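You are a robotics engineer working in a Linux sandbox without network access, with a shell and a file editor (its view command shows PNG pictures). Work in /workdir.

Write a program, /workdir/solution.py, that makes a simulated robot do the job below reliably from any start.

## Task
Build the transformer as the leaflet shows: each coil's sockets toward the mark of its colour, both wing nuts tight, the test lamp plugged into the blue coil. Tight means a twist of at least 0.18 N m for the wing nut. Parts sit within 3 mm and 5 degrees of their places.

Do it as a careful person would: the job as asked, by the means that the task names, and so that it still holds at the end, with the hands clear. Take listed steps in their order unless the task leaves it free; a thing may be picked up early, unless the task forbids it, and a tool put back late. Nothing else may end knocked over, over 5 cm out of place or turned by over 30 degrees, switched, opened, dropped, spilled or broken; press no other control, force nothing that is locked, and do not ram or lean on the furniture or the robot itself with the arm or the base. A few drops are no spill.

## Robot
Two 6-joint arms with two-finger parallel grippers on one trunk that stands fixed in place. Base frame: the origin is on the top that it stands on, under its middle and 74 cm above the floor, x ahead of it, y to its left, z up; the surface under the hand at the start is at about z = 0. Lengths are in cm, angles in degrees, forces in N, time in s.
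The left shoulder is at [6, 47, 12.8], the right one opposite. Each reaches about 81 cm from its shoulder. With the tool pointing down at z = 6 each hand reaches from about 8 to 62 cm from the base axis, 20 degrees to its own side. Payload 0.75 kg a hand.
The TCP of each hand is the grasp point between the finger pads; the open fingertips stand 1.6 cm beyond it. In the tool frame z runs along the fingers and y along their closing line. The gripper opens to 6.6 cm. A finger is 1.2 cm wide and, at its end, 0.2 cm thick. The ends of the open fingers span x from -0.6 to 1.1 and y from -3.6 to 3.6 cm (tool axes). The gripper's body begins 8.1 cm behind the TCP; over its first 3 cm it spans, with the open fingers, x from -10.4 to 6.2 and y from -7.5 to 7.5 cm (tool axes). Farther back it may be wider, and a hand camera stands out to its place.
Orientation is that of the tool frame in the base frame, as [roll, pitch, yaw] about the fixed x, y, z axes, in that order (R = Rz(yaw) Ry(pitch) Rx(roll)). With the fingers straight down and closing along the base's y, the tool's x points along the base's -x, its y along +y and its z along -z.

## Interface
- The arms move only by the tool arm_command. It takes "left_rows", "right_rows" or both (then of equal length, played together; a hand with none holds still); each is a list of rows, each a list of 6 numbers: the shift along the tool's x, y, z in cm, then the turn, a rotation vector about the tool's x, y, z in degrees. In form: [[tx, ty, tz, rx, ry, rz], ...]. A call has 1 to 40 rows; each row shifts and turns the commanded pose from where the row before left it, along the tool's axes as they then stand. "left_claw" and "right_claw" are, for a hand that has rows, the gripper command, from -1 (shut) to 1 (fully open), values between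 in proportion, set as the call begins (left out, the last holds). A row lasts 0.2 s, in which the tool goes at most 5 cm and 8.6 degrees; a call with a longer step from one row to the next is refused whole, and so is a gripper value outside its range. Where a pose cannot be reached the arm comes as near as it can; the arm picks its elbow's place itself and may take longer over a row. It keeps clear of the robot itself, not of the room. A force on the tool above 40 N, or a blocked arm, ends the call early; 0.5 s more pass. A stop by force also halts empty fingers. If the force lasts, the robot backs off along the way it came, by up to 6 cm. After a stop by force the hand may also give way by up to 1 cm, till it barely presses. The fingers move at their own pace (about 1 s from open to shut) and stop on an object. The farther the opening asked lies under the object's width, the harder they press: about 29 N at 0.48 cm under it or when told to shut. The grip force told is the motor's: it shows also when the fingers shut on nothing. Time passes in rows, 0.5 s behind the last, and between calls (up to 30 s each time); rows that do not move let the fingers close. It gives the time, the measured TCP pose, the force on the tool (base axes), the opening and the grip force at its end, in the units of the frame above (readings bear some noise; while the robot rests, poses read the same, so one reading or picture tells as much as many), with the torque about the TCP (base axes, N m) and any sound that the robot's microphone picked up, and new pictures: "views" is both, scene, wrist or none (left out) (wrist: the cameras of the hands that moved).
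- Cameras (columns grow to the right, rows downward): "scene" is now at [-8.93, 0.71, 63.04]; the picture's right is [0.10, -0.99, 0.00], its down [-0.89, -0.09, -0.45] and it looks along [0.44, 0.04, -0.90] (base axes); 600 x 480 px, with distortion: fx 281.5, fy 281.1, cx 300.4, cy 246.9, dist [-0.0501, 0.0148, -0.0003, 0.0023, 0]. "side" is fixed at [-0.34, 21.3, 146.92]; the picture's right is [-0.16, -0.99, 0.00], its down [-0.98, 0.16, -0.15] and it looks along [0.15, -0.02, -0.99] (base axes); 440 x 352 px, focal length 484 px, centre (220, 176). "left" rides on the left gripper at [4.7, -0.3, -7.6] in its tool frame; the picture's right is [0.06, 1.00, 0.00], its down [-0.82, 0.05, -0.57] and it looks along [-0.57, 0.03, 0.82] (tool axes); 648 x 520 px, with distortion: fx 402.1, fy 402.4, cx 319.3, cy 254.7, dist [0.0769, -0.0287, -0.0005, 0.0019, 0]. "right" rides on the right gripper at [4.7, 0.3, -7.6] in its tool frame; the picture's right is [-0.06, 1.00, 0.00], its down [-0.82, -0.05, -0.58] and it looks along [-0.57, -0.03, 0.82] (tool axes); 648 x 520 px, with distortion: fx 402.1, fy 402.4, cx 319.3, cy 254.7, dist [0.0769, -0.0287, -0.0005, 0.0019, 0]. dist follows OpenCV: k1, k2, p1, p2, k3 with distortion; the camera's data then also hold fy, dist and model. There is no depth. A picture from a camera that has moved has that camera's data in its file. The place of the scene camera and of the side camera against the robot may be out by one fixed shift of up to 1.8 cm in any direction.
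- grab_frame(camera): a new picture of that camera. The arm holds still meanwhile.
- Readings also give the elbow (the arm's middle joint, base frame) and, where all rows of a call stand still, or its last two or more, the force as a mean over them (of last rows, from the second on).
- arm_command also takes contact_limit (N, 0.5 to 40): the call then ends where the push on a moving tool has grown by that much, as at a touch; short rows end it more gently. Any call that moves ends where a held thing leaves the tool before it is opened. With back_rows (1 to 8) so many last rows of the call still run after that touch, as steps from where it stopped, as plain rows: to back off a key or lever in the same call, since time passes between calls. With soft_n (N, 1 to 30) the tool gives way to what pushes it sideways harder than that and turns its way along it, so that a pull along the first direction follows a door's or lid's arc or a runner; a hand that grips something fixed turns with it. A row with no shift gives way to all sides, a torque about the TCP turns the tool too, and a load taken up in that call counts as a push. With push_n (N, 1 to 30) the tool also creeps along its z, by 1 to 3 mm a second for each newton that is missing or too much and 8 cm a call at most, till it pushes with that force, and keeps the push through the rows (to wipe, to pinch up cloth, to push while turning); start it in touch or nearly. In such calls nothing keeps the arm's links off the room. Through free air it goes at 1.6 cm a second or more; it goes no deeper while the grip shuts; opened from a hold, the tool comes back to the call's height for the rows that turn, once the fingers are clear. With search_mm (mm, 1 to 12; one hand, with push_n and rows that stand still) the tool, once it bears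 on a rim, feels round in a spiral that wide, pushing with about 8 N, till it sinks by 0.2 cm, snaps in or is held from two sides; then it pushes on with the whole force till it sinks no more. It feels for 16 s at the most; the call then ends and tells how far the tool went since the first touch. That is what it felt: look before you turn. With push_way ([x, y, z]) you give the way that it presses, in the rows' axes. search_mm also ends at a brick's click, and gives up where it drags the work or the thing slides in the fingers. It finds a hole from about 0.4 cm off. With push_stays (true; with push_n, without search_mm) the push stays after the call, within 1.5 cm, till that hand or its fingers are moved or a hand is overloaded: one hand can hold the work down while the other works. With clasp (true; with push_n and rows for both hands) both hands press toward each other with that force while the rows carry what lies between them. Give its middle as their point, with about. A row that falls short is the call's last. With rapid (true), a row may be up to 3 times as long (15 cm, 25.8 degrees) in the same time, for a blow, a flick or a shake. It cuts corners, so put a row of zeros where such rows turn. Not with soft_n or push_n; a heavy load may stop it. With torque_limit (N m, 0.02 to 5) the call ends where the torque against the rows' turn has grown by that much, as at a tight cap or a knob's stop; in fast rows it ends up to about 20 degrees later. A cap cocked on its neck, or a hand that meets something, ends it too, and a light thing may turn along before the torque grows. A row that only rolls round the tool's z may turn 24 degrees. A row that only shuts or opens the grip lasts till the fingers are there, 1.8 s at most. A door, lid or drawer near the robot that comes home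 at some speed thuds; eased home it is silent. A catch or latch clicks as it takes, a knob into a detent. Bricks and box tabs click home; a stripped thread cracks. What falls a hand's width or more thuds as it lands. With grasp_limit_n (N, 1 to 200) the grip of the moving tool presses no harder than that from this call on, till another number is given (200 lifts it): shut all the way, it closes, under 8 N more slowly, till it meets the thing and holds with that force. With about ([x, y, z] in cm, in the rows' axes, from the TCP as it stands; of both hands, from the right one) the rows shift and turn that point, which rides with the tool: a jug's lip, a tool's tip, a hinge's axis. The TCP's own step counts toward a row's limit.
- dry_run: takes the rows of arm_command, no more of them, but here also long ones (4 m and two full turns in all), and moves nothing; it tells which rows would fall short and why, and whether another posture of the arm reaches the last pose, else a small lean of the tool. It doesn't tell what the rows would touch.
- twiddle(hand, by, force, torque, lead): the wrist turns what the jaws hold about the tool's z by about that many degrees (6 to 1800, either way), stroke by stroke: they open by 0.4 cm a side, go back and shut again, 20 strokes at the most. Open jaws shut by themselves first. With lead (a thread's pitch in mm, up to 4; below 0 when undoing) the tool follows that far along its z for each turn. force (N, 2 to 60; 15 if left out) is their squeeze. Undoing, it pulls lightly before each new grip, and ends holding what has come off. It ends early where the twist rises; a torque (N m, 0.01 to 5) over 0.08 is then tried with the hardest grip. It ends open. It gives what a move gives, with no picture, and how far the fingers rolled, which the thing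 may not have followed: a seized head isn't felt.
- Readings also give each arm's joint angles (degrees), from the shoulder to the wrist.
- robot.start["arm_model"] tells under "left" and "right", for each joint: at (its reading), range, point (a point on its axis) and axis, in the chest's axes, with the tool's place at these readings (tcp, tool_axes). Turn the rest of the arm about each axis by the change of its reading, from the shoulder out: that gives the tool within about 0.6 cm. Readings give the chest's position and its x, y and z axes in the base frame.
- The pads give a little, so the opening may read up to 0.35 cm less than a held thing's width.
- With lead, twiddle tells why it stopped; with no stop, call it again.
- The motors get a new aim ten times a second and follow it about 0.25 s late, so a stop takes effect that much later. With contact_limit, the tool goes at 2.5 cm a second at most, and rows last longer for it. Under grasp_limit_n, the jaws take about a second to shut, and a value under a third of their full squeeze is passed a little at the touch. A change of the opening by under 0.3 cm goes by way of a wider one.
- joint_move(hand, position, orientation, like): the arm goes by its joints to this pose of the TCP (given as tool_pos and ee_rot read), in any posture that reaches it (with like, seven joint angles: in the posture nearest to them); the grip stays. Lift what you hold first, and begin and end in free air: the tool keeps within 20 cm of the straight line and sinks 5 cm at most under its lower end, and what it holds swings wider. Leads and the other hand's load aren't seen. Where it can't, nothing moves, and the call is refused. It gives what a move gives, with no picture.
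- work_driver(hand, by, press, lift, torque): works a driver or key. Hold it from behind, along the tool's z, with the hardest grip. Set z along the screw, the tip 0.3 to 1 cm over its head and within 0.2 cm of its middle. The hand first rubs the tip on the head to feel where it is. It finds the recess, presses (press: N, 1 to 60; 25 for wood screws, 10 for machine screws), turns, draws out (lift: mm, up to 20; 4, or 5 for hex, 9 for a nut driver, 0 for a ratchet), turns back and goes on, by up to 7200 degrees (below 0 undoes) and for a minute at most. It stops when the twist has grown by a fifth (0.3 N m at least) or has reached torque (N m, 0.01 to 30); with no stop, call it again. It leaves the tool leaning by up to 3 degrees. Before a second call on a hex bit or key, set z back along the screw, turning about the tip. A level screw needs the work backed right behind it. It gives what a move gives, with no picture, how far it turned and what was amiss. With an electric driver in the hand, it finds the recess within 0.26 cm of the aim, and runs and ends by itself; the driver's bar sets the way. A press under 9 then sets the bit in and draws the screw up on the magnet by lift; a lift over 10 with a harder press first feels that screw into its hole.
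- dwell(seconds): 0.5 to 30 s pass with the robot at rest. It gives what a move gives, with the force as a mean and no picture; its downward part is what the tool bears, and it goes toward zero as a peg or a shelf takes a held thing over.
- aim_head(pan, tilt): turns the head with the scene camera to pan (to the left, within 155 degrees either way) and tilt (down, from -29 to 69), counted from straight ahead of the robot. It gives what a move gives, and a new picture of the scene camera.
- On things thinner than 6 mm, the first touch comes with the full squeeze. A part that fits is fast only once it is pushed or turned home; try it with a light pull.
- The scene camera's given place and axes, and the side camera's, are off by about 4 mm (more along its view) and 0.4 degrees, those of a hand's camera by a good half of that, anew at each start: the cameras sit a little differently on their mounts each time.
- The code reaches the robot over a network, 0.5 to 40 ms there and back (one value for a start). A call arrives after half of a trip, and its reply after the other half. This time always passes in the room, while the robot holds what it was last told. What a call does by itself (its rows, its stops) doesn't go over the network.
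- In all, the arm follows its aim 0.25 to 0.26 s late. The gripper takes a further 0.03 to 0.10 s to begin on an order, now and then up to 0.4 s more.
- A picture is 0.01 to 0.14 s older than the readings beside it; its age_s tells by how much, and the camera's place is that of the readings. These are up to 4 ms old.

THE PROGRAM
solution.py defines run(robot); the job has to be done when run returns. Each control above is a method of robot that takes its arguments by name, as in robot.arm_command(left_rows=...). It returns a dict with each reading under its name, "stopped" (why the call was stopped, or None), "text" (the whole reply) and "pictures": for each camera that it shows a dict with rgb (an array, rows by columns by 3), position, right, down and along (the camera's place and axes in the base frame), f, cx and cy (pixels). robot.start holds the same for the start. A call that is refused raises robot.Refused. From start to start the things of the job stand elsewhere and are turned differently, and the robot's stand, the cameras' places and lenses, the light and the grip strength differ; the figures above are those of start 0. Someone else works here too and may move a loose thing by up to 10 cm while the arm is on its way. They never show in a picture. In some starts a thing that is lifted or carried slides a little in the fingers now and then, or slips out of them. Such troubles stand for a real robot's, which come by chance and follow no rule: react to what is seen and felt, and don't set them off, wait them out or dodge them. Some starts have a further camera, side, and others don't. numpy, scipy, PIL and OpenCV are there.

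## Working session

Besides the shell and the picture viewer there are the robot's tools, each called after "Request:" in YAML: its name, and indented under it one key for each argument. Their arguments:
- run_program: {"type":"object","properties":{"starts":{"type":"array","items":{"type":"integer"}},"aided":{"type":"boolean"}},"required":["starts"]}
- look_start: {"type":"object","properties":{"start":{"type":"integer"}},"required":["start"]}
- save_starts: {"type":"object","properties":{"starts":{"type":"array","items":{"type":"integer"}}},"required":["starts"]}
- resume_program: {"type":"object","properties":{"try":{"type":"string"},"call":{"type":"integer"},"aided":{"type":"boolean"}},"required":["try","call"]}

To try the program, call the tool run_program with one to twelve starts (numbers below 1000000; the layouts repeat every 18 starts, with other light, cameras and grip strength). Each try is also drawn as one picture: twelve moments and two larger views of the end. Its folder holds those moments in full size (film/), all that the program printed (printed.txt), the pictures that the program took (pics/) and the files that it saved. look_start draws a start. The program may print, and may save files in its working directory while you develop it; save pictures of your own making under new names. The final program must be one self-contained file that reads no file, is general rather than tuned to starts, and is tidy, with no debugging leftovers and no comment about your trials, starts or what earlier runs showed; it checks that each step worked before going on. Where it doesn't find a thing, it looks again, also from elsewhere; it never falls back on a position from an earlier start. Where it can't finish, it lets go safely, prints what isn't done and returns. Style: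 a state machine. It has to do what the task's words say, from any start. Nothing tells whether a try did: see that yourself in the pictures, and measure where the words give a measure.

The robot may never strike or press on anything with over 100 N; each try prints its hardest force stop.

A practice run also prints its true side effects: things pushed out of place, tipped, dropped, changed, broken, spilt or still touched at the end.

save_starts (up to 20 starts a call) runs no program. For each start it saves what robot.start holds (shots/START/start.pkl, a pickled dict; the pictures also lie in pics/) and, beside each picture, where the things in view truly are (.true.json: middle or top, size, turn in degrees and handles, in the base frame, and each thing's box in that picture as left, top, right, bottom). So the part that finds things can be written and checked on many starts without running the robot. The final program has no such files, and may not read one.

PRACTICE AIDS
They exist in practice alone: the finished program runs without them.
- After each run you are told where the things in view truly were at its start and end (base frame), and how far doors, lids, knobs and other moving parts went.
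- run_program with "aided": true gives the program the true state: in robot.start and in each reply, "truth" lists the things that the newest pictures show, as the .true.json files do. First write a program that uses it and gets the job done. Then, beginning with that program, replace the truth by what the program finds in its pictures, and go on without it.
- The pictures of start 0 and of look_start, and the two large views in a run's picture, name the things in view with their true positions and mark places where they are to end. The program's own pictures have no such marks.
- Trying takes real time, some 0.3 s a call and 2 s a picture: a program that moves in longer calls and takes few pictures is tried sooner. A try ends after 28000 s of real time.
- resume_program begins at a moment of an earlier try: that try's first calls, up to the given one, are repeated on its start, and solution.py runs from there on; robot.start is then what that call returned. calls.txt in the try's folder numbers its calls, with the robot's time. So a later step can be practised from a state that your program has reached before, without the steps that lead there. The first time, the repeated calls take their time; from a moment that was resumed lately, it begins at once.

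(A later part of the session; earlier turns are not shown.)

```bash
cd /workdir && ls && wc -l src/*.py dev/* && cat src/00_head.py src/10_shapes.py
```

```text
dev
pics
runs
shots
solution.py
src
start0
   104 src/00_head.py
   264 src/10_shapes.py
   115 src/20_view.py
   330 src/30_belief.py
   221 src/40_arm.py
   170 src/50_plan.py
   151 src/60_hand.py
   213 src/70_job.py
    31 dev/base.py
    55 dev/cal.pkl
    40 dev/calfing.py
    48 dev/calib.py
    14 dev/dbg.py
    26 dev/e1.py
    50 dev/e2.py
    16 dev/e3.py
    34 dev/e4.py
    24 dev/e5.py
    97 dev/fit0.py
   154 dev/geo.py
    58 dev/harness.py
    15 dev/job.py
    12 dev/kin0.py
    17 dev/ld.py
    10 dev/lg.py
    12 dev/mk.py
    12 dev/mont.py
     3 dev/p.sh
    65 dev/shapes0.py
    15 dev/view0.py
    31 dev/x1.py
    24 dev/x2.py
    13 dev/x3.py
    23 dev/x4.py
    25 dev/x5.py
    13 dev/x6.py
  2505 total
"""Builds the demountable transformer: core, coils, yoke, clamp bar, wing nuts, test lamp.

Every part has an edge model. Each picture is fitted with these models and refines one common estimate
of the parts' poses, the cameras' mounts and the arms' errors. A state machine picks each part, checks
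it in the hand, sets it in by small felt steps and checks its seat. Units: cm, degrees, N.
"""
import collections
import itertools

import cv2
import numpy as np
from scipy.spatial.transform import Rotation

# ------------------------------------------------------------------------------------------ geometry

X, Y, Z = np.eye(3)
DOWN = np.diag([-1.0, 1.0, -1.0])
CORNERS = np.array(list(itertools.product((0, 1), repeat=3)))


def rot(axis, degrees=1.0):
    return cv2.Rodrigues(np.radians(np.asarray(axis, float) * degrees))[0]


def rotvec(R):
    return Rotation.from_matrix(R).as_rotvec(degrees=True)


def pose(p=(0, 0, 0), R=np.eye(3)):
    T = np.eye(4)
    T[:3, :3], T[:3, 3] = R, p
    return T


def turned(yaw):
    return pose(R=rot(Z, yaw))


def inv(T):
    return pose(-T[:3, :3].T @ T[:3, 3], T[:3, :3].T)


def apply(T, points):
    return np.asarray(points, float) @ T[:3, :3].T + T[:3, 3]


def norm(v):
    return np.linalg.norm(v, axis=-1)


def unit(v):
    return v / np.maximum(norm(v), 1e-9)[..., None]


def wrap(degrees, period=360):
    return (degrees + period / 2) % period - period / 2


def yaw_of(T):
    return np.degrees(np.arctan2(T[1, 0] - T[0, 1], T[0, 0] + T[1, 1]))


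def tilt_of(T):
    return np.degrees(np.arccos(np.clip(T[2, 2], -1, 1)))


def nudged(T, step):
    """T shifted by step[:3] and turned about its own origin by step[3:], both in the outer axes."""
    return pose(T[:3, 3] + step[:3], rot(step[3:]) @ T[:3, :3])


def gap(A, B):
    """The step that takes pose B to pose A."""
    return np.r_[A[:3, 3] - B[:3, 3], rotvec(A[:3, :3] @ B[:3, :3].T)]


def shifted(T, shift):
    return pose(T[:3, 3] + shift, T[:3, :3])


def raised(T, height):
    return shifted(T, height * Z)


def lever(offset):
    """Maps a step of a rigid body about one point to the same step about a point that far off."""
    x, y, z = np.radians(offset)
    M = np.eye(6)
    M[:3, 3:] = [[0, z, -y], [-z, 0, x], [y, -x, 0]]
    return M


def both(R):
    """Turns both halves of a step."""
    M = np.zeros((6, 6))
    M[:3, :3] = M[3:, 3:] = R[:3, :3]
    return M


def spread(shift, turn):
    """Standard deviations of a step, from one number or three for each half."""
    return np.r_[np.ones(3) * shift, np.ones(3) * turn]


# -------------------------------------------------------------------------------------------- models

CONVEX, CONCAVE, FLANK = range(3)
RED, BLUE, DARK, BRIGHT = range(4)


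class Shape:
    """A thing as short pieces of its edges, spots of its colour, and the boxes that it fills."""

    def __init__(self, spacing=0.45, symmetric=True, least_fit=0.48):
        self.spacing, self.symmetric, self.least_fit = spacing, symmetric, least_fit
        self.pieces, self.spots, self.boxes = [], [], []

    def piece(self, point, along, face1, face2, bevel=0.0, weight=1.0, sign=0, kind=CONVEX):
        self.pieces.append(np.r_[point, along, face1, face2, bevel, weight, sign, kind])

    def line(self, a, b, face1, face2, bevel=0.0, weight=1.0, sign=0, kind=CONVEX):
        length = norm(b - a)
        count, margin = max(1, round(length / self.spacing)), min(0.3, (0.1 + bevel) / length)
        for t in margin + (1 - 2 * margin) * (np.arange(count) + 0.5) / count:
            self.piece(a + t * (b - a), (b - a) / length, face1, face2, bevel, weight, sign, kind)

    def solid(self, lo, hi):
        self.boxes.append([np.minimum(lo, hi), np.maximum(lo, hi)])

    def prism(self, outline, axis, start, end, bevel=0.04, weight=1.0, foot=0.5):
        """A counterclockwise outline drawn out along an axis; foot weighs the edges that it stands on."""
        w, u, v = np.roll(np.eye(3), -axis, 0)
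        corners = [a * u + b * v for a, b in outline]
        following = corners[1:] + corners[:1]
        sides = [unit(np.cross(q - p, w)) for p, q in zip(corners, following)]
        for i, (p, q) in enumerate(zip(corners, following)):
            for level, cap in ((start, -w), (end, w)):
                low = min(cap[2], sides[i][2]) < -0.5
                self.line(p + level * w, q + level * w, sides[i], cap, bevel, weight * (foot if low else 1))
            ridge = (p + start * w, p + end * w, sides[i - 1], sides[i])
            if np.cross(sides[i - 1], sides[i]) @ w > 0:
                self.line(*ridge, bevel, weight)
            else:
                self.line(*ridge, 0, 0.3 * weight, kind=CONCAVE)

    def block(self, lo, hi, bevel=0.04, weight=1.0, foot=0.5):
        self.solid(lo, hi)
        (x0, y0, z0), (x1, y1, z1) = self.boxes[-1]
        self.prism([(x0, y0), (x1, y0), (x1, y1), (x0, y1)], 2, z0, z1, bevel, weight, foot)

    def patch(self, centre, u, v, weight=1.0, sign=0):
        """A flat rectangle with half sides u and v; sign is 1 if it is darker than its ground, -1 if lighter."""
        corners = np.array(centre) + [-u - v, u - v, u + v, v - u]
        face = unit(np.cross(u, v))
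        for a, b in zip(corners, np.roll(corners, -1, 0)):
            self.line(a, b, face, face, 0, weight, sign)

    def ring(self, centre, radius, sign=0, weight=1.0, count=12, face=Z, rim=False):
        """A level circle: a drawn one or a hole, or the rim of a cylinder."""
        for angle in np.arange(count) * 2 * np.pi / count:
            out = np.array([np.cos(angle), np.sin(angle), 0])
            self.piece(centre + radius * out, np.cross(face, out), face, out if rim else face, 0, weight, sign)

    def rod(self, y, z0, z1, r0, r1=None, spacing=None):
        """The two flanks of an upright cylinder or cone."""
        r1 = r1 or r0
        count = max(1, round((z1 - z0) / (spacing or self.spacing)))
        for t, way in itertools.product((np.arange(count) + 0.5) / count, (1, -1)):
            self.piece([0, y, z0 + t * (z1 - z0)], way * Z, way * (r1 - r0) / (z1 - z0) * X, Z,
                       r0 + t * (r1 - r0), kind=FLANK)
        r = 0.85 * min(r0, r1)
        self.solid([-r, y - r, z0], [r, y + r, z1])

    def paint(self, colour, xs, ys, z):
        self.spots += [[x, y, z, colour] for x in xs for y in ys]

    def done(self):
        self.pieces, self.spots = np.array(self.pieces), np.array(self.spots, float).reshape(-1, 4)
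        self.boxes = np.array(self.boxes, float).reshape(-1, 2, 3)
        self.points = self.pieces[:, :3]
        self.lo, self.hi = self.boxes[:, 0].min(0), self.boxes[:, 1].max(0)
        self.middle, self.radius = (self.lo + self.hi) / 2, norm(self.points[:, :2]).max()
        self.frame, self.weight = frame_points(self.boxes), self.edges(np.array([10, 10, 30]))[:, 6].sum()
        return self

    def edges(self, eye):
        """Rows of point, direction, weight and sign for the edge pieces that an eye can see."""
        point, along, face1, face2 = (self.pieces[:, i:i + 3] for i in (0, 3, 6, 9))
        bevel, weight, sign, kind = self.pieces[:, 12:].T
        view = unit(eye - point)
        less, more = np.sort([(face1 * view).sum(1), (face2 * view).sum(1)], 0)
        across, outward = unit(np.cross(along, view)), face1 + face2
        skyline, flank = less < 0.03, kind == FLANK
        bulge = np.where(skyline[:, None], across * np.sign((across * outward).sum(1))[:, None], unit(outward))
        point = point + bevel[:, None] * np.where(flank[:, None], across, bulge - outward)
        along = np.where(flank[:, None], unit(along + across * face1[:, :1]), along)
        crease = ~flank & ~skyline & ((face1 * face2).sum(1) < 0.9)
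        weight = weight * np.where(crease, np.where(bevel > 0.12, 0.1, 0.5), 1)
        shown = flank | np.where(kind == CONCAVE, less > 0.1, more > 0.12)
        shown &= (np.abs((along * view).sum(1)) < 0.97) & (weight > 0)
        rows = np.c_[point, along, weight, sign][shown]
        return rows[~hidden(self.boxes, eye, rows[:, :3])]


def hidden(boxes, eye, points, margin=-0.03):
    """Which points lie behind the boxes for an eye."""
    ray = (points - eye + 1e-9)[:, None]
    t0, t1 = (boxes[:, 0] - margin - eye) / ray, (boxes[:, 1] + margin - eye) / ray
    enter, leave = np.minimum(t0, t1).max(2), np.maximum(t0, t1).min(2)
    return ((enter < leave) & (leave > 0) & (enter < 1 - 0.1 / norm(ray))).any(1)


def distance(boxes, points):
    """How far the nearest of the points is from the boxes; below zero inside one."""
    outside = np.maximum(boxes[:, 0] - points[:, None], points[:, None] - boxes[:, 1])
    return (norm(np.maximum(outside, 0)) + np.minimum(outside.max(2), 0)).min(initial=99.0)


def frame_points(boxes, spacing=1.0):
    """Points along the boxes' edges."""
    found = []
    for (lo, hi), axis in itertools.product(boxes, range(3)):
        ticks = [np.linspace(a, b, 2 + (i == axis) * int((b - a) / spacing)) for i, (a, b) in enumerate(zip(lo, hi))]
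        found += itertools.product(*ticks)
    return np.unique(found, axis=0)


# The kit's measures. A part's origin is under its middle; built in, its x points away from the marks.
BOARD_TOP, PLATE_TOP = 1.0, 2.8
LIMB, POST, MARK = 3.7, 7.8, np.array([-6.65, 3.7, 0])
CORE_HEIGHT, BAR_LEVEL, BAR_THICKNESS, STUD_TOP = 6.6, 8.6, 0.8, 10.6
SOCKETS = np.array([-4.19, 0, 1.7])
LAMP_PINS, PITCH = 1.35, 0.1


def board_shape():
    s = Shape(1.2)
    s.block([-13, -30, -1], [13, 30, 0], 0.15, 0.3, 0.3)
    s.patch([0, 0, 0], 12.61 * X, 29.61 * Y, 0.7, 1)
    return s.done()


def stand_shape():
    s = Shape(0.7, symmetric=False)
    s.block([-7.5, -10, -1.5], [5, 10, 0], 0.3, 0.5, 0)
    s.spacing = 0.45
    for k in (1, -1):
        s.block([-2.18, k * 4.77, 0], [2.18, k * 6.38, 1.99], 0.08, 1, 0.3)
        s.block([k * 1.07, -4.85, 0], [k * 1.62, 4.85, 0.74], 0.05, 0.7, 0.3)
        s.rod(k * POST, 0.3, 8.56, 0.515)
        s.rod(k * POST, 8.56, STUD_TOP - 0.15, 0.29, spacing=0.3)
        s.ring([0, k * POST, 8.56], 0.515, weight=0.5, rim=True)
        s.ring([0, k * POST, STUD_TOP + 0.02], 0.22, weight=0.5, count=8, rim=True)
        s.patch(MARK * [1, k, 1], 0.755 * X, 2.505 * Y, 2)
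    return s.done()


def core_shape():
    s, h = Shape(), CORE_HEIGHT
    s.prism([(-4.7, 0), (4.7, 0), (4.7, h), (2.7, h), (2.7, 1.98), (-2.7, 1.98), (-2.7, h), (-4.7, h)], 0, -1, 1)
    s.solid([-1, -4.7, 0], [1, 4.7, 2])
    for k in (1, -1):
        s.solid([-1, k * LIMB - 1, 0], [1, k * LIMB + 1, h])
        s.rod(k * LIMB, h, h + 0.35, 0.245, spacing=0.15)
    return s.done()


def coil_shape(colour):
    s = Shape(symmetric=False)
    s.block([-2.6, -2.6, 3.9], [2.6, 2.6, 4.19], foot=0)
    s.block([-2.6, -2.6, 0], [2.6, 2.6, 0.3], weight=0.3, foot=1)
    s.solid([-2.4, -2.4, 0], [2.4, 2.4, 4.1])
    s.patch([0, 0, 4.19], 1.075 * X, 1.075 * Y, 1, 1)
    s.block([-5.29, -2.19, 0], [-2.4, 2.19, 1.7], 0.08)
    s.patch([-5.29, 0, 0.79], -1.81 * Y, 0.565 * Z, 1, -1)
    for k in (1, -1):
        s.ring(SOCKETS + k * 0.95 * Y, 0.2, 1)
        s.ring(SOCKETS + k * 0.95 * Y, 0.37, -1)
    s.paint(colour, (-1.8, 1.8), (-1.8, 0, 1.8), 4.2)
    s.paint(colour, (-4.8,), (-1.7, 0, 1.7), 1.7)
    return s.done()


def yoke_shape():
    s = Shape()
    s.block([-1, -4.7, 0], [1, 4.7, 2])
    for k in (1, -1):
        s.ring([0, k * LIMB, 2], 0.295, 1, 1.5)
    return s.done()


def bar_shape():
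    s = Shape(0.6)
    s.block([-1, -9, 0], [1, 9, BAR_THICKNESS])
    for k in (1, -1):
        s.ring([0, k * POST, BAR_THICKNESS], 0.355, 1, 1.5)
    s.paint(DARK, (0,), np.linspace(-8, 8, 9), BAR_THICKNESS)
    return s.done()


def nut_shape():
    s = Shape(0.3, least_fit=0.34)
    s.rod(0, 0, 1.1, 0.8, 0.63)
    s.ring([0, 0, 0], 0.8, weight=0.3, count=16, face=-Z, rim=True)
    s.ring([0, 0, 1.1], 0.63, weight=0.7, count=16, rim=True)
    s.ring([0, 0, 1.1], 0.31, 1, 2)
    for k in (1, -1):
        s.block([-0.15, k * 0.65, 0.38], [0.15, k * 1.68, 1.97], 0.08, foot=1)
    s.paint(BRIGHT, (0,), (-1.4, -0.9, 0.9, 1.4), 2)
    return s.done()


def lamp_shape():
    s = Shape(0.35)
    s.block([-0.87, -1.8, 0], [0.87, 1.8, 1.75], 0.15, foot=1)
    s.rod(0, 1.75, 2.2, 0.45, spacing=0.2)
    s.solid([-0.5, -0.5, 1.75], [0.5, 0.5, 3.5])
    s.paint(BRIGHT, (-0.4, 0.4), (-1.3, -0.8, 0.8, 1.3), 1.75)
    return s.done()


def fixture_shape(*boxes):
    s = Shape()
    for lo, hi in boxes:
        s.block(lo, hi)
    return s.done()


SHAPES = {"stand": stand_shape(), "board": board_shape(), "red coil": coil_shape(RED),
          "blue coil": coil_shape(BLUE), "clamp bar": bar_shape(), "core": core_shape(), "yoke": yoke_shape(),
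          "lamp": lamp_shape(), "first nut": nut_shape(), "second nut": nut_shape(),
          "bar rests": fixture_shape(*(([-2, y - 0.4, -0.8], [2, y + 0.4, 0]) for y in (5, -5))),
          "lamp holder": fixture_shape(([-1.5, -2.5, -1.65], [1.5, 2.5, -0.05]))}
FIXTURES = {"clamp bar": "bar rests", "lamp": "lamp holder"}
SCENERY = {"board", *FIXTURES.values()}
NUTS = ("first nut", "second nut")
PARTS = [name for name in SHAPES if name not in SCENERY and name != "stand"]


def finger_outline(width, side):
    """A finger's outline as the hand's camera sees it, in the tool frame: down the back, up the front."""
    corners = np.array([[-3.03, 0.79, -6.45], [-0.138, 0, 1.617], [0.863, 0, 1.617], [0.863, 0.15, 1.617],
                        [1.775, 2.189, -3.0]])
    return (corners + width / 2 * Y) * [1, side, 1]


def finger_edges(width):
    """Edge rows (as Shape.edges gives them) of both fingers."""
    rows = []
    for side in (1, -1):
        top, back, front, outer, base = finger_outline(width, side)
        for a, b, count in ((top, back, 18), (back, front, 6), (outer, (outer + base) / 2, 12)):
            for t in np.linspace(0.15, 0.88, count):
                rows.append(np.r_[a + t * (b - a), -side * unit(b - a), 1, 1])
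    return np.array(rows)


def hand_boxes(width):
    """The room that a hand takes up, in the tool frame."""
    boxes = [[[-3.5, -7.5, -20], [3.5, 7.5, -8.1]], [[-10.4, -2.5, -14], [-3.5, 2.5, -8.1]],
             [[3.5, -1.5, -12], [6.2, 1.5, -7.3]]]
    for z0, z1, x0, x1, thick in ((0.8, 1.6, -0.45, 1.05, 0.5), (0, 0.8, -0.7, 1.2, 0.9), (-2, 0, -1.45, 1.6, 1.75),
                                  (-4.5, -2, -2.3, 2.1, 2.4), (-8.1, -4.5, -3.3, 3.0, 2.6)):
        boxes += [[[x0, width / 2, z0], [x1, width / 2 + thick, z1]],
                  [[x0, -width / 2 - thick, z0], [x1, -width / 2, z1]]]
    return np.array(boxes)
```

```bash
cd /workdir && cat src/20_view.py
```

```text
# ------------------------------------------------------------------------------------------ pictures

class View:
    """One picture with its camera's model. Points are in the camera's frame."""

    def __init__(self, camera, picture):
        self.camera, self.image = camera, np.asarray(picture["rgb"]).astype(np.float32)
        u, _, v = np.linalg.svd(np.array([picture["right"], picture["down"], picture["along"]], float).T)
        self.told = pose(picture["position"], u @ v)
        self.focal = np.array([picture["f"], picture.get("fy", picture["f"])])
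        self.centre = np.array([picture["cx"], picture["cy"]])
        self.dist = np.array(picture.get("dist", np.zeros(5)), float)
        self.size = np.array(self.image.shape[1::-1])
        self.covered = np.zeros(self.image.shape[:2], np.uint8)
        self.cache = {}

    def pixel(self, points):
        flat = np.clip(points[..., :2] / np.maximum(points[..., 2:], 0.3), -1.8, 1.8)
        (x, y), (k1, k2, p1, p2, k3) = np.moveaxis(flat, -1, 0), self.dist
        r = np.minimum(x * x + y * y, 2.0)
        gain = 1 + r * (k1 + r * (k2 + r * k3))
        bent = [x * gain + 2 * p1 * x * y + p2 * (r + 2 * x * x), y * gain + p1 * (r + 2 * y * y) + 2 * p2 * x * y]
        return np.stack(bent, -1) * self.focal + self.centre

    def project(self, T, rows):
        """Pixels and picture normals of a thing's edge rows, and the pixels' change with a step of its pose T."""
        points = apply(T, rows[:, :3])
        pixels = self.pixel(points)
        along = unit(self.pixel(points + 0.01 * rows[:, 3:6] @ T[:3, :3].T) - pixels)
        depth = np.maximum(points[:, 2:], 0.3)
        slope = np.zeros((len(rows), 2, 3))
        slope[:, [0, 1], [0, 1]] = self.focal / depth
        slope[:, :, 2] = -self.focal * points[:, :2] / depth ** 2
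        swing = np.radians(np.cross((points - T[:3, 3])[:, None], slope))
        return pixels, along[:, ::-1] * [-1, 1], np.concatenate([slope, swing], 2)

    def shows(self, points, fingers=False):
        """Which points fall into the picture and aren't behind the camera's own fingers."""
        pixels = self.pixel(points)
        inside = (points[:, 2] > 2) & (pixels > 4).all(1) & (pixels < self.size - 5).all(1)
        if not fingers:
            inside[inside] = self.at(self.covered, pixels[inside]) == 0
        return inside

    def at(self, layer, pixels, *which):
        column, row = np.moveaxis(np.clip(pixels + 0.5, 0, self.size - 1).astype(np.int32), -1, 0)
        return layer[(*which, row, column)]

    def cover_fingers(self, mount, width):
        self.covered[:] = 0
        for side in (1, -1):
            corners = apply(inv(mount), finger_outline(width, side))
            outline = self.pixel(np.concatenate([np.linspace(a, b, 8) for a, b in zip(corners, corners[1:])]))
            far = outline[-1] + 8 * (outline[-1] - outline[-3])
            outline = np.r_[outline, [far, [far[0], 2000], [outline[0, 0], 2000]]]
            cv2.fillPoly(self.covered, [np.round(outline).astype(np.int32)], 1)
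        self.covered = cv2.dilate(self.covered, np.ones((11, 11), np.uint8))
        self.cache = {}

    def nearest_edges(self, pixels, normals, signs, sigma):
        """For each pixel: offset of the likeliest edge along its normal, trust in it, and how well it fits."""
        reach = int(2.5 * np.max(sigma) + 3)
        offsets, taps = np.arange(-reach, reach + 1), np.linspace(-2.4, 2.4, 4)
        grid = (pixels[:, None, None] + offsets[:, None, None] * normals[:, None, None]
                + taps[:, None] * (normals[:, ::-1] * [1, -1])[:, None, None])
        colours = cv2.remap(self.image, grid.reshape(len(pixels), -1, 2).astype(np.float32), None,
                            cv2.INTER_LINEAR, borderMode=cv2.BORDER_REPLICATE)
        colours = colours.reshape(*grid.shape[:3], 3).mean(2)
        change = (colours[:, 2:] - colours[:, :-2]) / 2
        strength = np.sqrt((change ** 2).mean(2)) * (signs[:, None] * change.sum(2) >= 0)
        before, here, after = strength[:, :-2], strength[:, 1:-1], strength[:, 2:]
        peak = (here > before) & (here >= after)
        place = offsets[2:-2] + peak * 0.5 * (before - after) / np.minimum(before - 2 * here + after, -1e-6)
        contrast = (here / (1.2 + 0.025 * colours[:, 2:-2].mean(2))) ** 2
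        merit = peak * contrast / (1 + contrast) * np.sqrt(here / np.maximum(here.max(1, keepdims=True), 1e-6))
        merit *= np.exp(-0.5 * (place / np.reshape(sigma, (-1, 1))) ** 2)
        best = np.arange(len(pixels)), merit.argmax(1)
        return place[best], merit[best] / (merit.sum(1) + 0.1), merit[best]

    def layers(self, blur):
        """Pictures of edge strength in eight directions, then of the four colours, for coarse searches."""
        if blur not in self.cache:
            smooth = cv2.GaussianBlur(self.image, (0, 0), 0.7)
            grey = smooth.mean(2)
            dx, dy = (cv2.Sobel(smooth, -1, i, 1 - i) / 8 for i in (1, 0))
            xx, xy, yy = (dx * dx).mean(2), (dx * dy).mean(2), (dy * dy).mean(2)
            layers = []
            for angle in np.arange(8) * np.pi / 8:
                c, s = np.float32([np.cos(angle), np.sin(angle)])
                across = np.maximum(c * c * xx + 2 * c * s * xy + s * s * yy, 0)
                excess = np.maximum(np.sqrt(across) - 2 * np.sqrt(np.maximum(xx + yy - across, 0)), 0)
                contrast = (excess / (1.5 + 0.03 * grey)) ** 2 * (self.covered == 0)
                layer = cv2.dilate(contrast / (1 + contrast), np.ones((2 * blur + 1,) * 2, np.uint8))
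                layer = cv2.GaussianBlur(layer, (0, 0), blur)
                layers.append(layer - 0.6 * cv2.blur(layer, (12 * blur + 1,) * 2))
            red, green, blue = np.moveaxis(smooth, 2, 0)
            ground = np.percentile(grey[self.covered == 0], 90) + 1
            for measure in ((red - np.maximum(green, blue)) / (red + 20) / 0.45,
                            (blue - np.maximum(red, green)) / (blue + 20) / 0.3,
                            (0.45 - grey / ground) / 0.15, (grey / ground - 0.55) / 0.25):
                layers.append(np.clip(measure, 0, 1))
            layers = np.array(layers, np.float32)
            layers[:, self.covered > 0] = layers[:, [0, -1]] = layers[:, :, [0, -1]] = 0.05
            self.cache[blur] = layers
        return self.cache[blur]

    def support(self, pixels, normals, weights, blur):
        """How much edge there is under each of many placings of the same edge pieces."""
        direction = np.round(np.arctan2(normals[:, 1], normals[:, 0]) * 8 / np.pi).astype(int) % 8
        return self.at(self.layers(blur), pixels, direction) @ weights / weights.sum()

    def colour(self, pixels, colours, blur):
        return self.at(self.layers(blur), pixels, 8 + np.asarray(colours, int)).mean(-1)
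```

```bash
cd /workdir && cat src/30_belief.py
```

```text
# -------------------------------------------------------------------------------------------- belief

HANDS = ("left", "right")
JOINT_ERRORS = np.array([1.0, 0.8, 1.0, 2.0, 2.0, 3.0])
ARM_RESIDUE = spread(0.06, 0.15)
READING_NOISE = spread(0.012, 0.02)
PICTURE_ERROR = spread(0.012, 0.08)
FRESH = spread([0.4, 0.4, 0.02], [0.1, 0.1, 4])
FOUND, CONVINCED, CERTAIN = 0.5, 0.15, 0.45


def seen(name, fits):
    """Whether a picture's fits, each a share of edges found and their weight, show a thing."""
    return name in fits and fits[name][0] >= (SHAPES[name].least_fit if name in SHAPES else FOUND)


class Belief:
    """One Gaussian estimate of the things' poses, the cameras' mounts and the errors of the arms' readings.

    Poses come with their change for a step of the whole estimate. A held thing is kept in its tool's frame.
    """

    def __init__(self, arms, mounts):
        self.arms, self.holder, self.known = arms, {}, set()
        self.value, sigmas = {"scene": np.zeros(6)}, [spread(1.0, 0.5)]
        for hand in HANDS:
            self.value.update({(hand, "joints"): np.zeros(6), (hand, "residue"): np.zeros(6),
                               (hand, "mount"): mounts[hand]})
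            sigmas += [JOINT_ERRORS, ARM_RESIDUE, spread(0.25, 0.25)]
        self.value.update({name: np.eye(4) for name in SHAPES})
        self.slot = {key: slice(6 * i, 6 * i + 6) for i, key in enumerate(self.value)}
        self.cov = np.diag(np.r_[np.concatenate(sigmas), np.zeros(6 * len(SHAPES))] ** 2)
        self.still = np.zeros(len(self.cov))

    def entry(self, key, step=None):
        change, value = np.zeros((6, len(self.cov))), self.value[key]
        change[:, self.slot[key]] = np.eye(6)
        if step is not None:
            value = value + step[self.slot[key]] if value.ndim == 1 else nudged(value, step[self.slot[key]])
        return value, change

    def shift(self, step):
        self.value = {key: self.entry(key, step)[0] for key in self.value}

    @staticmethod
    def chain(outer, inner):
        (A, dA), (B, dB) = outer, inner
        return A @ B, lever(A[:3, :3] @ B[:3, 3]) @ dA + both(A) @ dB

    @staticmethod
    def between(frame, thing):
        (A, dA), (B, dB) = frame, thing
        return inv(A) @ B, both(A).T @ (dB - lever(B[:3, 3] - A[:3, 3]) @ dA)

    def tool(self, hand, step=None):
        arm = self.arms[hand]
        (joints, d_joints), (residue, d_residue) = (self.entry((hand, k), step) for k in ("joints", "residue"))
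        return nudged(arm.reading, arm.jacobian @ joints + residue), arm.jacobian @ d_joints + d_residue

    def reading_error(self, hand, jacobian):
        return jacobian @ self.value[hand, "joints"] + self.value[hand, "residue"]

    def camera(self, view, step=None):
        if view.camera in HANDS:
            return self.chain(self.tool(view.camera, step), self.entry((view.camera, "mount"), step))
        error, change = self.entry("scene", step)
        return nudged(view.told, error), change

    def thing(self, name, step=None):
        if name in HANDS:
            return self.tool(name, step)
        own = self.entry(name, step)
        return self.chain(self.tool(self.holder[name], step), own) if name in self.holder else own

    def __getitem__(self, name):
        return self.thing(name)[0]

    def relative(self, name, base):
        return inv(self[base]) @ self[name]

    def doubt(self, name, against):
        """Standard deviations of one thing's pose in another's frame."""
        change = self.between(self.thing(against), self.thing(name))[1]
        return np.sqrt(np.maximum(np.diag(change @ self.cov @ change.T), 0))

    def restate(self, key, value, change):
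        """Makes an entry a function of the present estimate."""
        self.value[key] = value
        rows = change @ self.cov
        corner = rows @ change.T
        self.cov[self.slot[key]], self.cov[:, self.slot[key]] = rows, rows.T
        self.cov[self.slot[key], self.slot[key]] = corner

    def loosen(self, key, sigmas, axes=np.eye(6)):
        self.cov[self.slot[key], self.slot[key]] += axes * np.square(sigmas) @ axes.T

    def suppose(self, name, T, sigmas):
        """Starts a lying thing's estimate afresh."""
        self.holder.pop(name, None)
        self.known.add(name)
        self.restate(name, T, np.zeros((6, len(self.cov))))
        self.loosen(name, sigmas)

    def mount(self, name, base, place, sigmas):
        """Starts a thing's estimate afresh at a place on another."""
        self.suppose(name, place, self.still[:6])
        self.restate(name, *self.chain(self.thing(base), (place, 0 * self.cov[:6])))
        self.loosen(name, sigmas)

    def forget(self, name):
        self.holder.pop(name, None)
        self.known.discard(name)

    def attach(self, name, hand):
        self.restate(name, *self.between(self.tool(hand), self.thing(name)))
        self.holder[name] = hand

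    def detach(self, name):
        self.restate(name, *self.thing(name))
        del self.holder[name]

    def tell(self, change, error, sigmas):
        """Takes in a measurement: change @ step should equal error."""
        rows = change @ self.cov
        gain = np.linalg.solve(rows @ change.T + np.diag(np.square(sigmas)), rows).T
        self.shift(gain @ error)
        self.cov -= gain @ rows

    def moved(self, hand, step):
        """What the joints' errors don't explain is forgotten as the hand moves on."""
        kept = np.exp(-norm(step[:3]) / 15 - norm(step[3:]) / 90)
        value, change = self.entry((hand, "residue"))
        self.restate((hand, "residue"), kept * value, kept * change)
        self.loosen((hand, "residue"), ARM_RESIDUE * np.sqrt(1 - kept ** 2) + READING_NOISE * step.any())

    def blockers(self, view, step=None):
        """Boxes and poses in the camera's frame of all that may hide something."""
        into = inv(self.camera(view, step)[0])
        found = {name: (SHAPES[name].boxes, into @ self.thing(name, step)[0]) for name in self.known - {"board"}}
        for hand in set(HANDS) - {view.camera}:
            found[hand] = hand_boxes(self.arms[hand].width) + [[-0.2], [0.2]], into @ self.tool(hand, step)[0]
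        return found

    def visible(self, view, names, step=None):
        """The edge rows that the picture should show of each of these things."""
        blockers, camera, found = self.blockers(view, step), self.camera(view, step), {}
        for name in names:
            T = self.between(camera, self.thing(name, step))[0]
            rows = finger_edges(self.arms[name].width) if name in HANDS else SHAPES[name].edges(inv(T)[:3, 3])
            rows = rows[view.shows(apply(T, rows[:, :3]), fingers=name in HANDS)]
            for other, (boxes, B) in blockers.items():
                if other != name and name not in HANDS and len(rows):
                    rows = rows[~hidden(boxes, inv(B)[:3, 3], apply(inv(B) @ T, rows[:, :3]))]
            if len(rows) >= 8:
                found[name] = rows
        return found

    def refine(self, view, names, step, sigmas):
        """Fits the things' edges from a first step on. Gives the step, its information, and each thing's fit."""
        information, fits, size = np.zeros_like(self.cov), {}, len(self.cov)
        for turn, sigma in enumerate(sigmas):
            if turn in (0, len(sigmas) - 2):
                edges = self.visible(view, names, step)
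            information, pull, camera, fits = np.zeros((size, size)), np.zeros(size), self.camera(view, step), {}
            for name, rows in edges.items():
                T, change = self.between(camera, self.thing(name, step))
                pixels, normals, slopes = view.project(T, rows)
                offset, trust, merit = view.nearest_edges(pixels, normals, rows[:, 7], sigma)
                A, weight = np.einsum("ni,nij->nj", normals, slopes), rows[:, 6] * trust / sigma ** 2
                H = A.T @ (A * weight[:, None])
                damping = np.linalg.inv(np.eye(6) + H * PICTURE_ERROR ** 2)
                information += change.T @ damping @ H @ change
                pull += change.T @ damping @ A.T @ (weight * offset)
                fits[name] = (merit @ rows[:, 6] / rows[:, 6].sum(), rows[:, 6].sum())
            step = self.cov @ np.linalg.solve(np.eye(size) + information @ self.cov, pull + information @ step)
        return step, information, fits

    def guesses(self, view, names, count):
        """First steps for a fit, from a coarse search over the ways in which the estimate may be wrong."""
        edges, camera = self.visible(view, names), self.camera(view)
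        if not edges:
            return []
        parts = []
        for name, rows in edges.items():
            T, change = self.between(camera, self.thing(name))
            pixels, normals, slopes = view.project(T, rows)
            parts.append((pixels, normals, slopes @ change, rows[:, 6]))
        pixels, normals, slopes, weights = (np.concatenate(p) for p in zip(*parts))
        some = np.linspace(0, len(pixels) - 1, min(len(pixels), 240)).astype(int)
        values, vectors = np.linalg.eigh(self.cov)
        root = vectors * np.sqrt(np.maximum(values, 0))
        slopes = slopes[some].reshape(-1, len(self.cov))
        _, sizes, ways = np.linalg.svd(slopes @ root / np.sqrt(len(some)), full_matrices=False)
        if sizes[0] < 1.5:
            return [self.still]
        blur = 3 if sizes[0] > 8 else 2
        axes = [np.arange(-(3 * s // (2 * blur)), 3 * s // (2 * blur) + 1) * 2 * blur / s for s in sizes[:4] + 1e-9]
        grid = np.stack(np.meshgrid(*axes), -1).reshape(-1, len(axes))
        grid = grid[np.argsort(norm(grid))][:min(60000, (norm(grid) < 3.2).sum())]
        basis = root @ ways[:len(axes)].T
        moves = np.float32(grid) @ np.float32(slopes @ basis).T
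        score = view.support(np.float32(pixels[some]) + moves.reshape(len(grid), -1, 2), normals[some],
                             weights[some], blur) - 0.004 * norm(grid) ** 2
        found = [self.still]
        for _ in range(min(count, len(grid))):
            best = score.argmax()
            found.append(basis @ grid[best])
            score[norm((grid - grid[best]) * sizes[:len(axes)]) < 3 * blur] = -9
        return found

    def attempt(self, view, names, count=3):
        """The best fit of a group of things, as refine gives it."""
        def merit(result):
            step, _, fits = result
            oddness = step @ np.linalg.solve(self.cov + 1e-6 * np.eye(len(step)), step)
            return sum((fit - 0.3) * weight for fit, weight in fits.values()) - 0.3 * oddness

        results = [self.refine(view, names, step, (4, 3, 2, 1.5, 1.2, 1, 1))
                   for step in self.guesses(view, names, count)]
        return max(results, key=merit, default=(self.still, None, {}))

    def absorb(self, view, names, count=3):
        """Takes in what the picture shows of those things of a group that fit. Gives each one's fit."""
        step, information, fits = self.attempt(view, names, count)
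        good = [name for name in fits if seen(name, fits) and (len(names) == 1 or fits[name][0] >= FOUND)]
        if good:
            if len(good) < len(fits):
                step, information, better = self.refine(view, good, step, (2, 1.5, 1, 1))
                fits.update(better)
            self.shift(step)
            cov = self.cov @ np.linalg.inv(np.eye(len(step)) + information @ self.cov)
            self.cov = (cov + cov.T) / 2
        return fits

    def observe(self, view, unsure=()):
        """Fits a picture: first the things that lie where they did, then each unsure one by itself."""
        unsure = [name for name in unsure if name in self.known]
        fits = self.absorb(view, [name for name in SHAPES if name in self.known - {*SCENERY, *unsure, *self.holder}])
        for name in unsure:
            fits.update(self.absorb(view, [name], 5))
        return fits

    def search(self, view, name, rest, area):
        """Likely poses, best first, of a thing that lies like rest, turned any way, within an area (lo, hi)."""
        shape, into, level = SHAPES[name], inv(self.camera(view)[0]), rest[2, 3]
        small = shape.radius < 2.5
        blur, cell, count = 1 if view.camera == "scene" else 3 - small, max(6.0, shape.radius / 2), 12 if small else 5
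        layers, saved = view.layers(blur), view.layers(blur).copy()
        for other, (boxes, T) in self.blockers(view).items():
            for box in boxes + [[-0.15], [0.15]] if other not in (name, "stand") else ():
                corners = apply(T, box[CORNERS, range(3)])
                if corners[:, 2].min() > 1:
                    blank = np.zeros_like(view.covered)
                    cv2.fillConvexPoly(blank, cv2.convexHull(np.int32(view.pixel(corners))), 1)
                    layers[:, blank > 0] = 0.05
        spots, found = np.c_[shape.spots[:, :3], np.tile(X, (len(shape.spots), 1))], []
        for x, y in itertools.product(*(np.arange(lo + cell / 2, hi + cell / 2, cell) for lo, hi in zip(*area))):
            grain = 1.6 * blur * norm(apply(into, [x, y, level])) / view.focal[0]
            ticks = np.arange(-cell / 2, cell / 2, grain)
            moves = np.stack(np.meshgrid(ticks, ticks, 0), -1).reshape(-1, 3)
            if not view.shows(apply(into, [x, y, level] + moves)).any():
                continue
            period = 180 if shape.symmetric and tilt_of(rest) < 1 else 360
            for yaw in np.linspace(0, period, int(np.radians(period) * shape.radius / grain / 1.8) + 2)[:-1]:
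                W = pose([x, y, 0], rot(Z, yaw)) @ rest
                rows = shape.edges(inv(into @ W)[:3, 3])
                rows = rows[::len(rows) // 90 + 1]
                pixels, normals, slopes = view.project(into @ W, np.r_[rows[:, :6], spots])
                pixels = pixels + np.tensordot(moves @ into[:3, :3].T, slopes[..., :3], (1, 2))
                score = view.support(pixels[:, :len(rows)], normals[:len(rows)], rows[:, 6], blur)
                if len(spots):
                    score *= 0.3 + 0.7 * view.colour(pixels[:, len(rows):], shape.spots[:, 3], blur)
                found.append((score.max(), grain, shifted(W, moves[score.argmax()])))
        layers[:] = saved
        best, probes = [], shape.points[::9]
        for _, grain, T in sorted(found, key=lambda item: -item[0]):
            if all(norm(apply(T, probes) - apply(B, probes)).mean() > 3 * grain for B in best):
                best.append(T)
            if len(best) == count:
                break
        return best

    def follow(self, view, name, shift, turn):
        """Fits a held thing. If it fits badly, it may have slid or swung between the fingers. Gives its fit."""
        self.loosen(name, spread(shift, turn))
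        cov, pivot, best = self.cov, lever(self.value[name][:3, 3] - Z), (-1, None)
        for penalty, slide, swing in ((0, 0, 0), (0.04, 0.3, 4), (0.07, 0.8, 6), (0.08, 0.5, 15)):
            self.cov = cov.copy()
            self.loosen(name, spread([slide, 0, slide], [0, swing, 0]), pivot)
            fit = self.attempt(view, [name], 8)[2].get(name, (0, 0))[0] - penalty
            best = max(best, (fit, self.cov), key=lambda item: item[0])
            if fit > 0.62:
                break
        self.cov = best[1]
        return self.absorb(view, [name], 8)

    def colour_agrees(self, view, name):
        spots = SHAPES[name].spots[SHAPES[name].spots[:, 3] <= BLUE]
        points = apply(inv(self.camera(view)[0]) @ self[name], spots[:, :3])
        shown = view.shows(points)
        return not shown.any() or view.colour(view.pixel(points[shown]), spots[shown, 3], 2) > 0.3

    def evidence(self, views, name, T):
        """How strongly pictures of one moment speak for a thing lying near this pose. Takes them in if they do."""
        self.suppose(name, T, FRESH)
        total = 0.0
        for view in views:
            fit, weight = self.absorb(view, [name], 0).get(name, (0, 0))
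            if view is views[0] and (fit < FOUND or not self.colour_agrees(view, name)):
                return 0.0
            total += (fit - FOUND) * weight / SHAPES[name].weight
        return total

    def discover(self, views, name, rests, area):
        """Looks for a thing afresh in pictures of one moment. Keeps it and tells so if it is found."""
        self.forget(name)
        value, cov, rated = dict(self.value), self.cov.copy(), []
        for rest, view in itertools.product(rests, views):
            if any(evidence > CERTAIN for evidence, _, _ in rated):
                break
            for T in self.search(view, name, rest, area):
                order = sorted(views, key=lambda other: other is not view)
                rated.append((self.evidence(order, name, T), order, T))
                DEBUG("cand", name, view.camera, "%.2f" % rated[-1][0], self[name]) if rated[-1][0] > 0.02 else 0
                self.value, self.cov = dict(value), cov.copy()
        evidence, order, T = max(rated, key=lambda item: item[0], default=(0, None, None))
        if evidence < CONVINCED:
            self.forget(name)
            return False
        return self.evidence(order, name, T) > 0
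```

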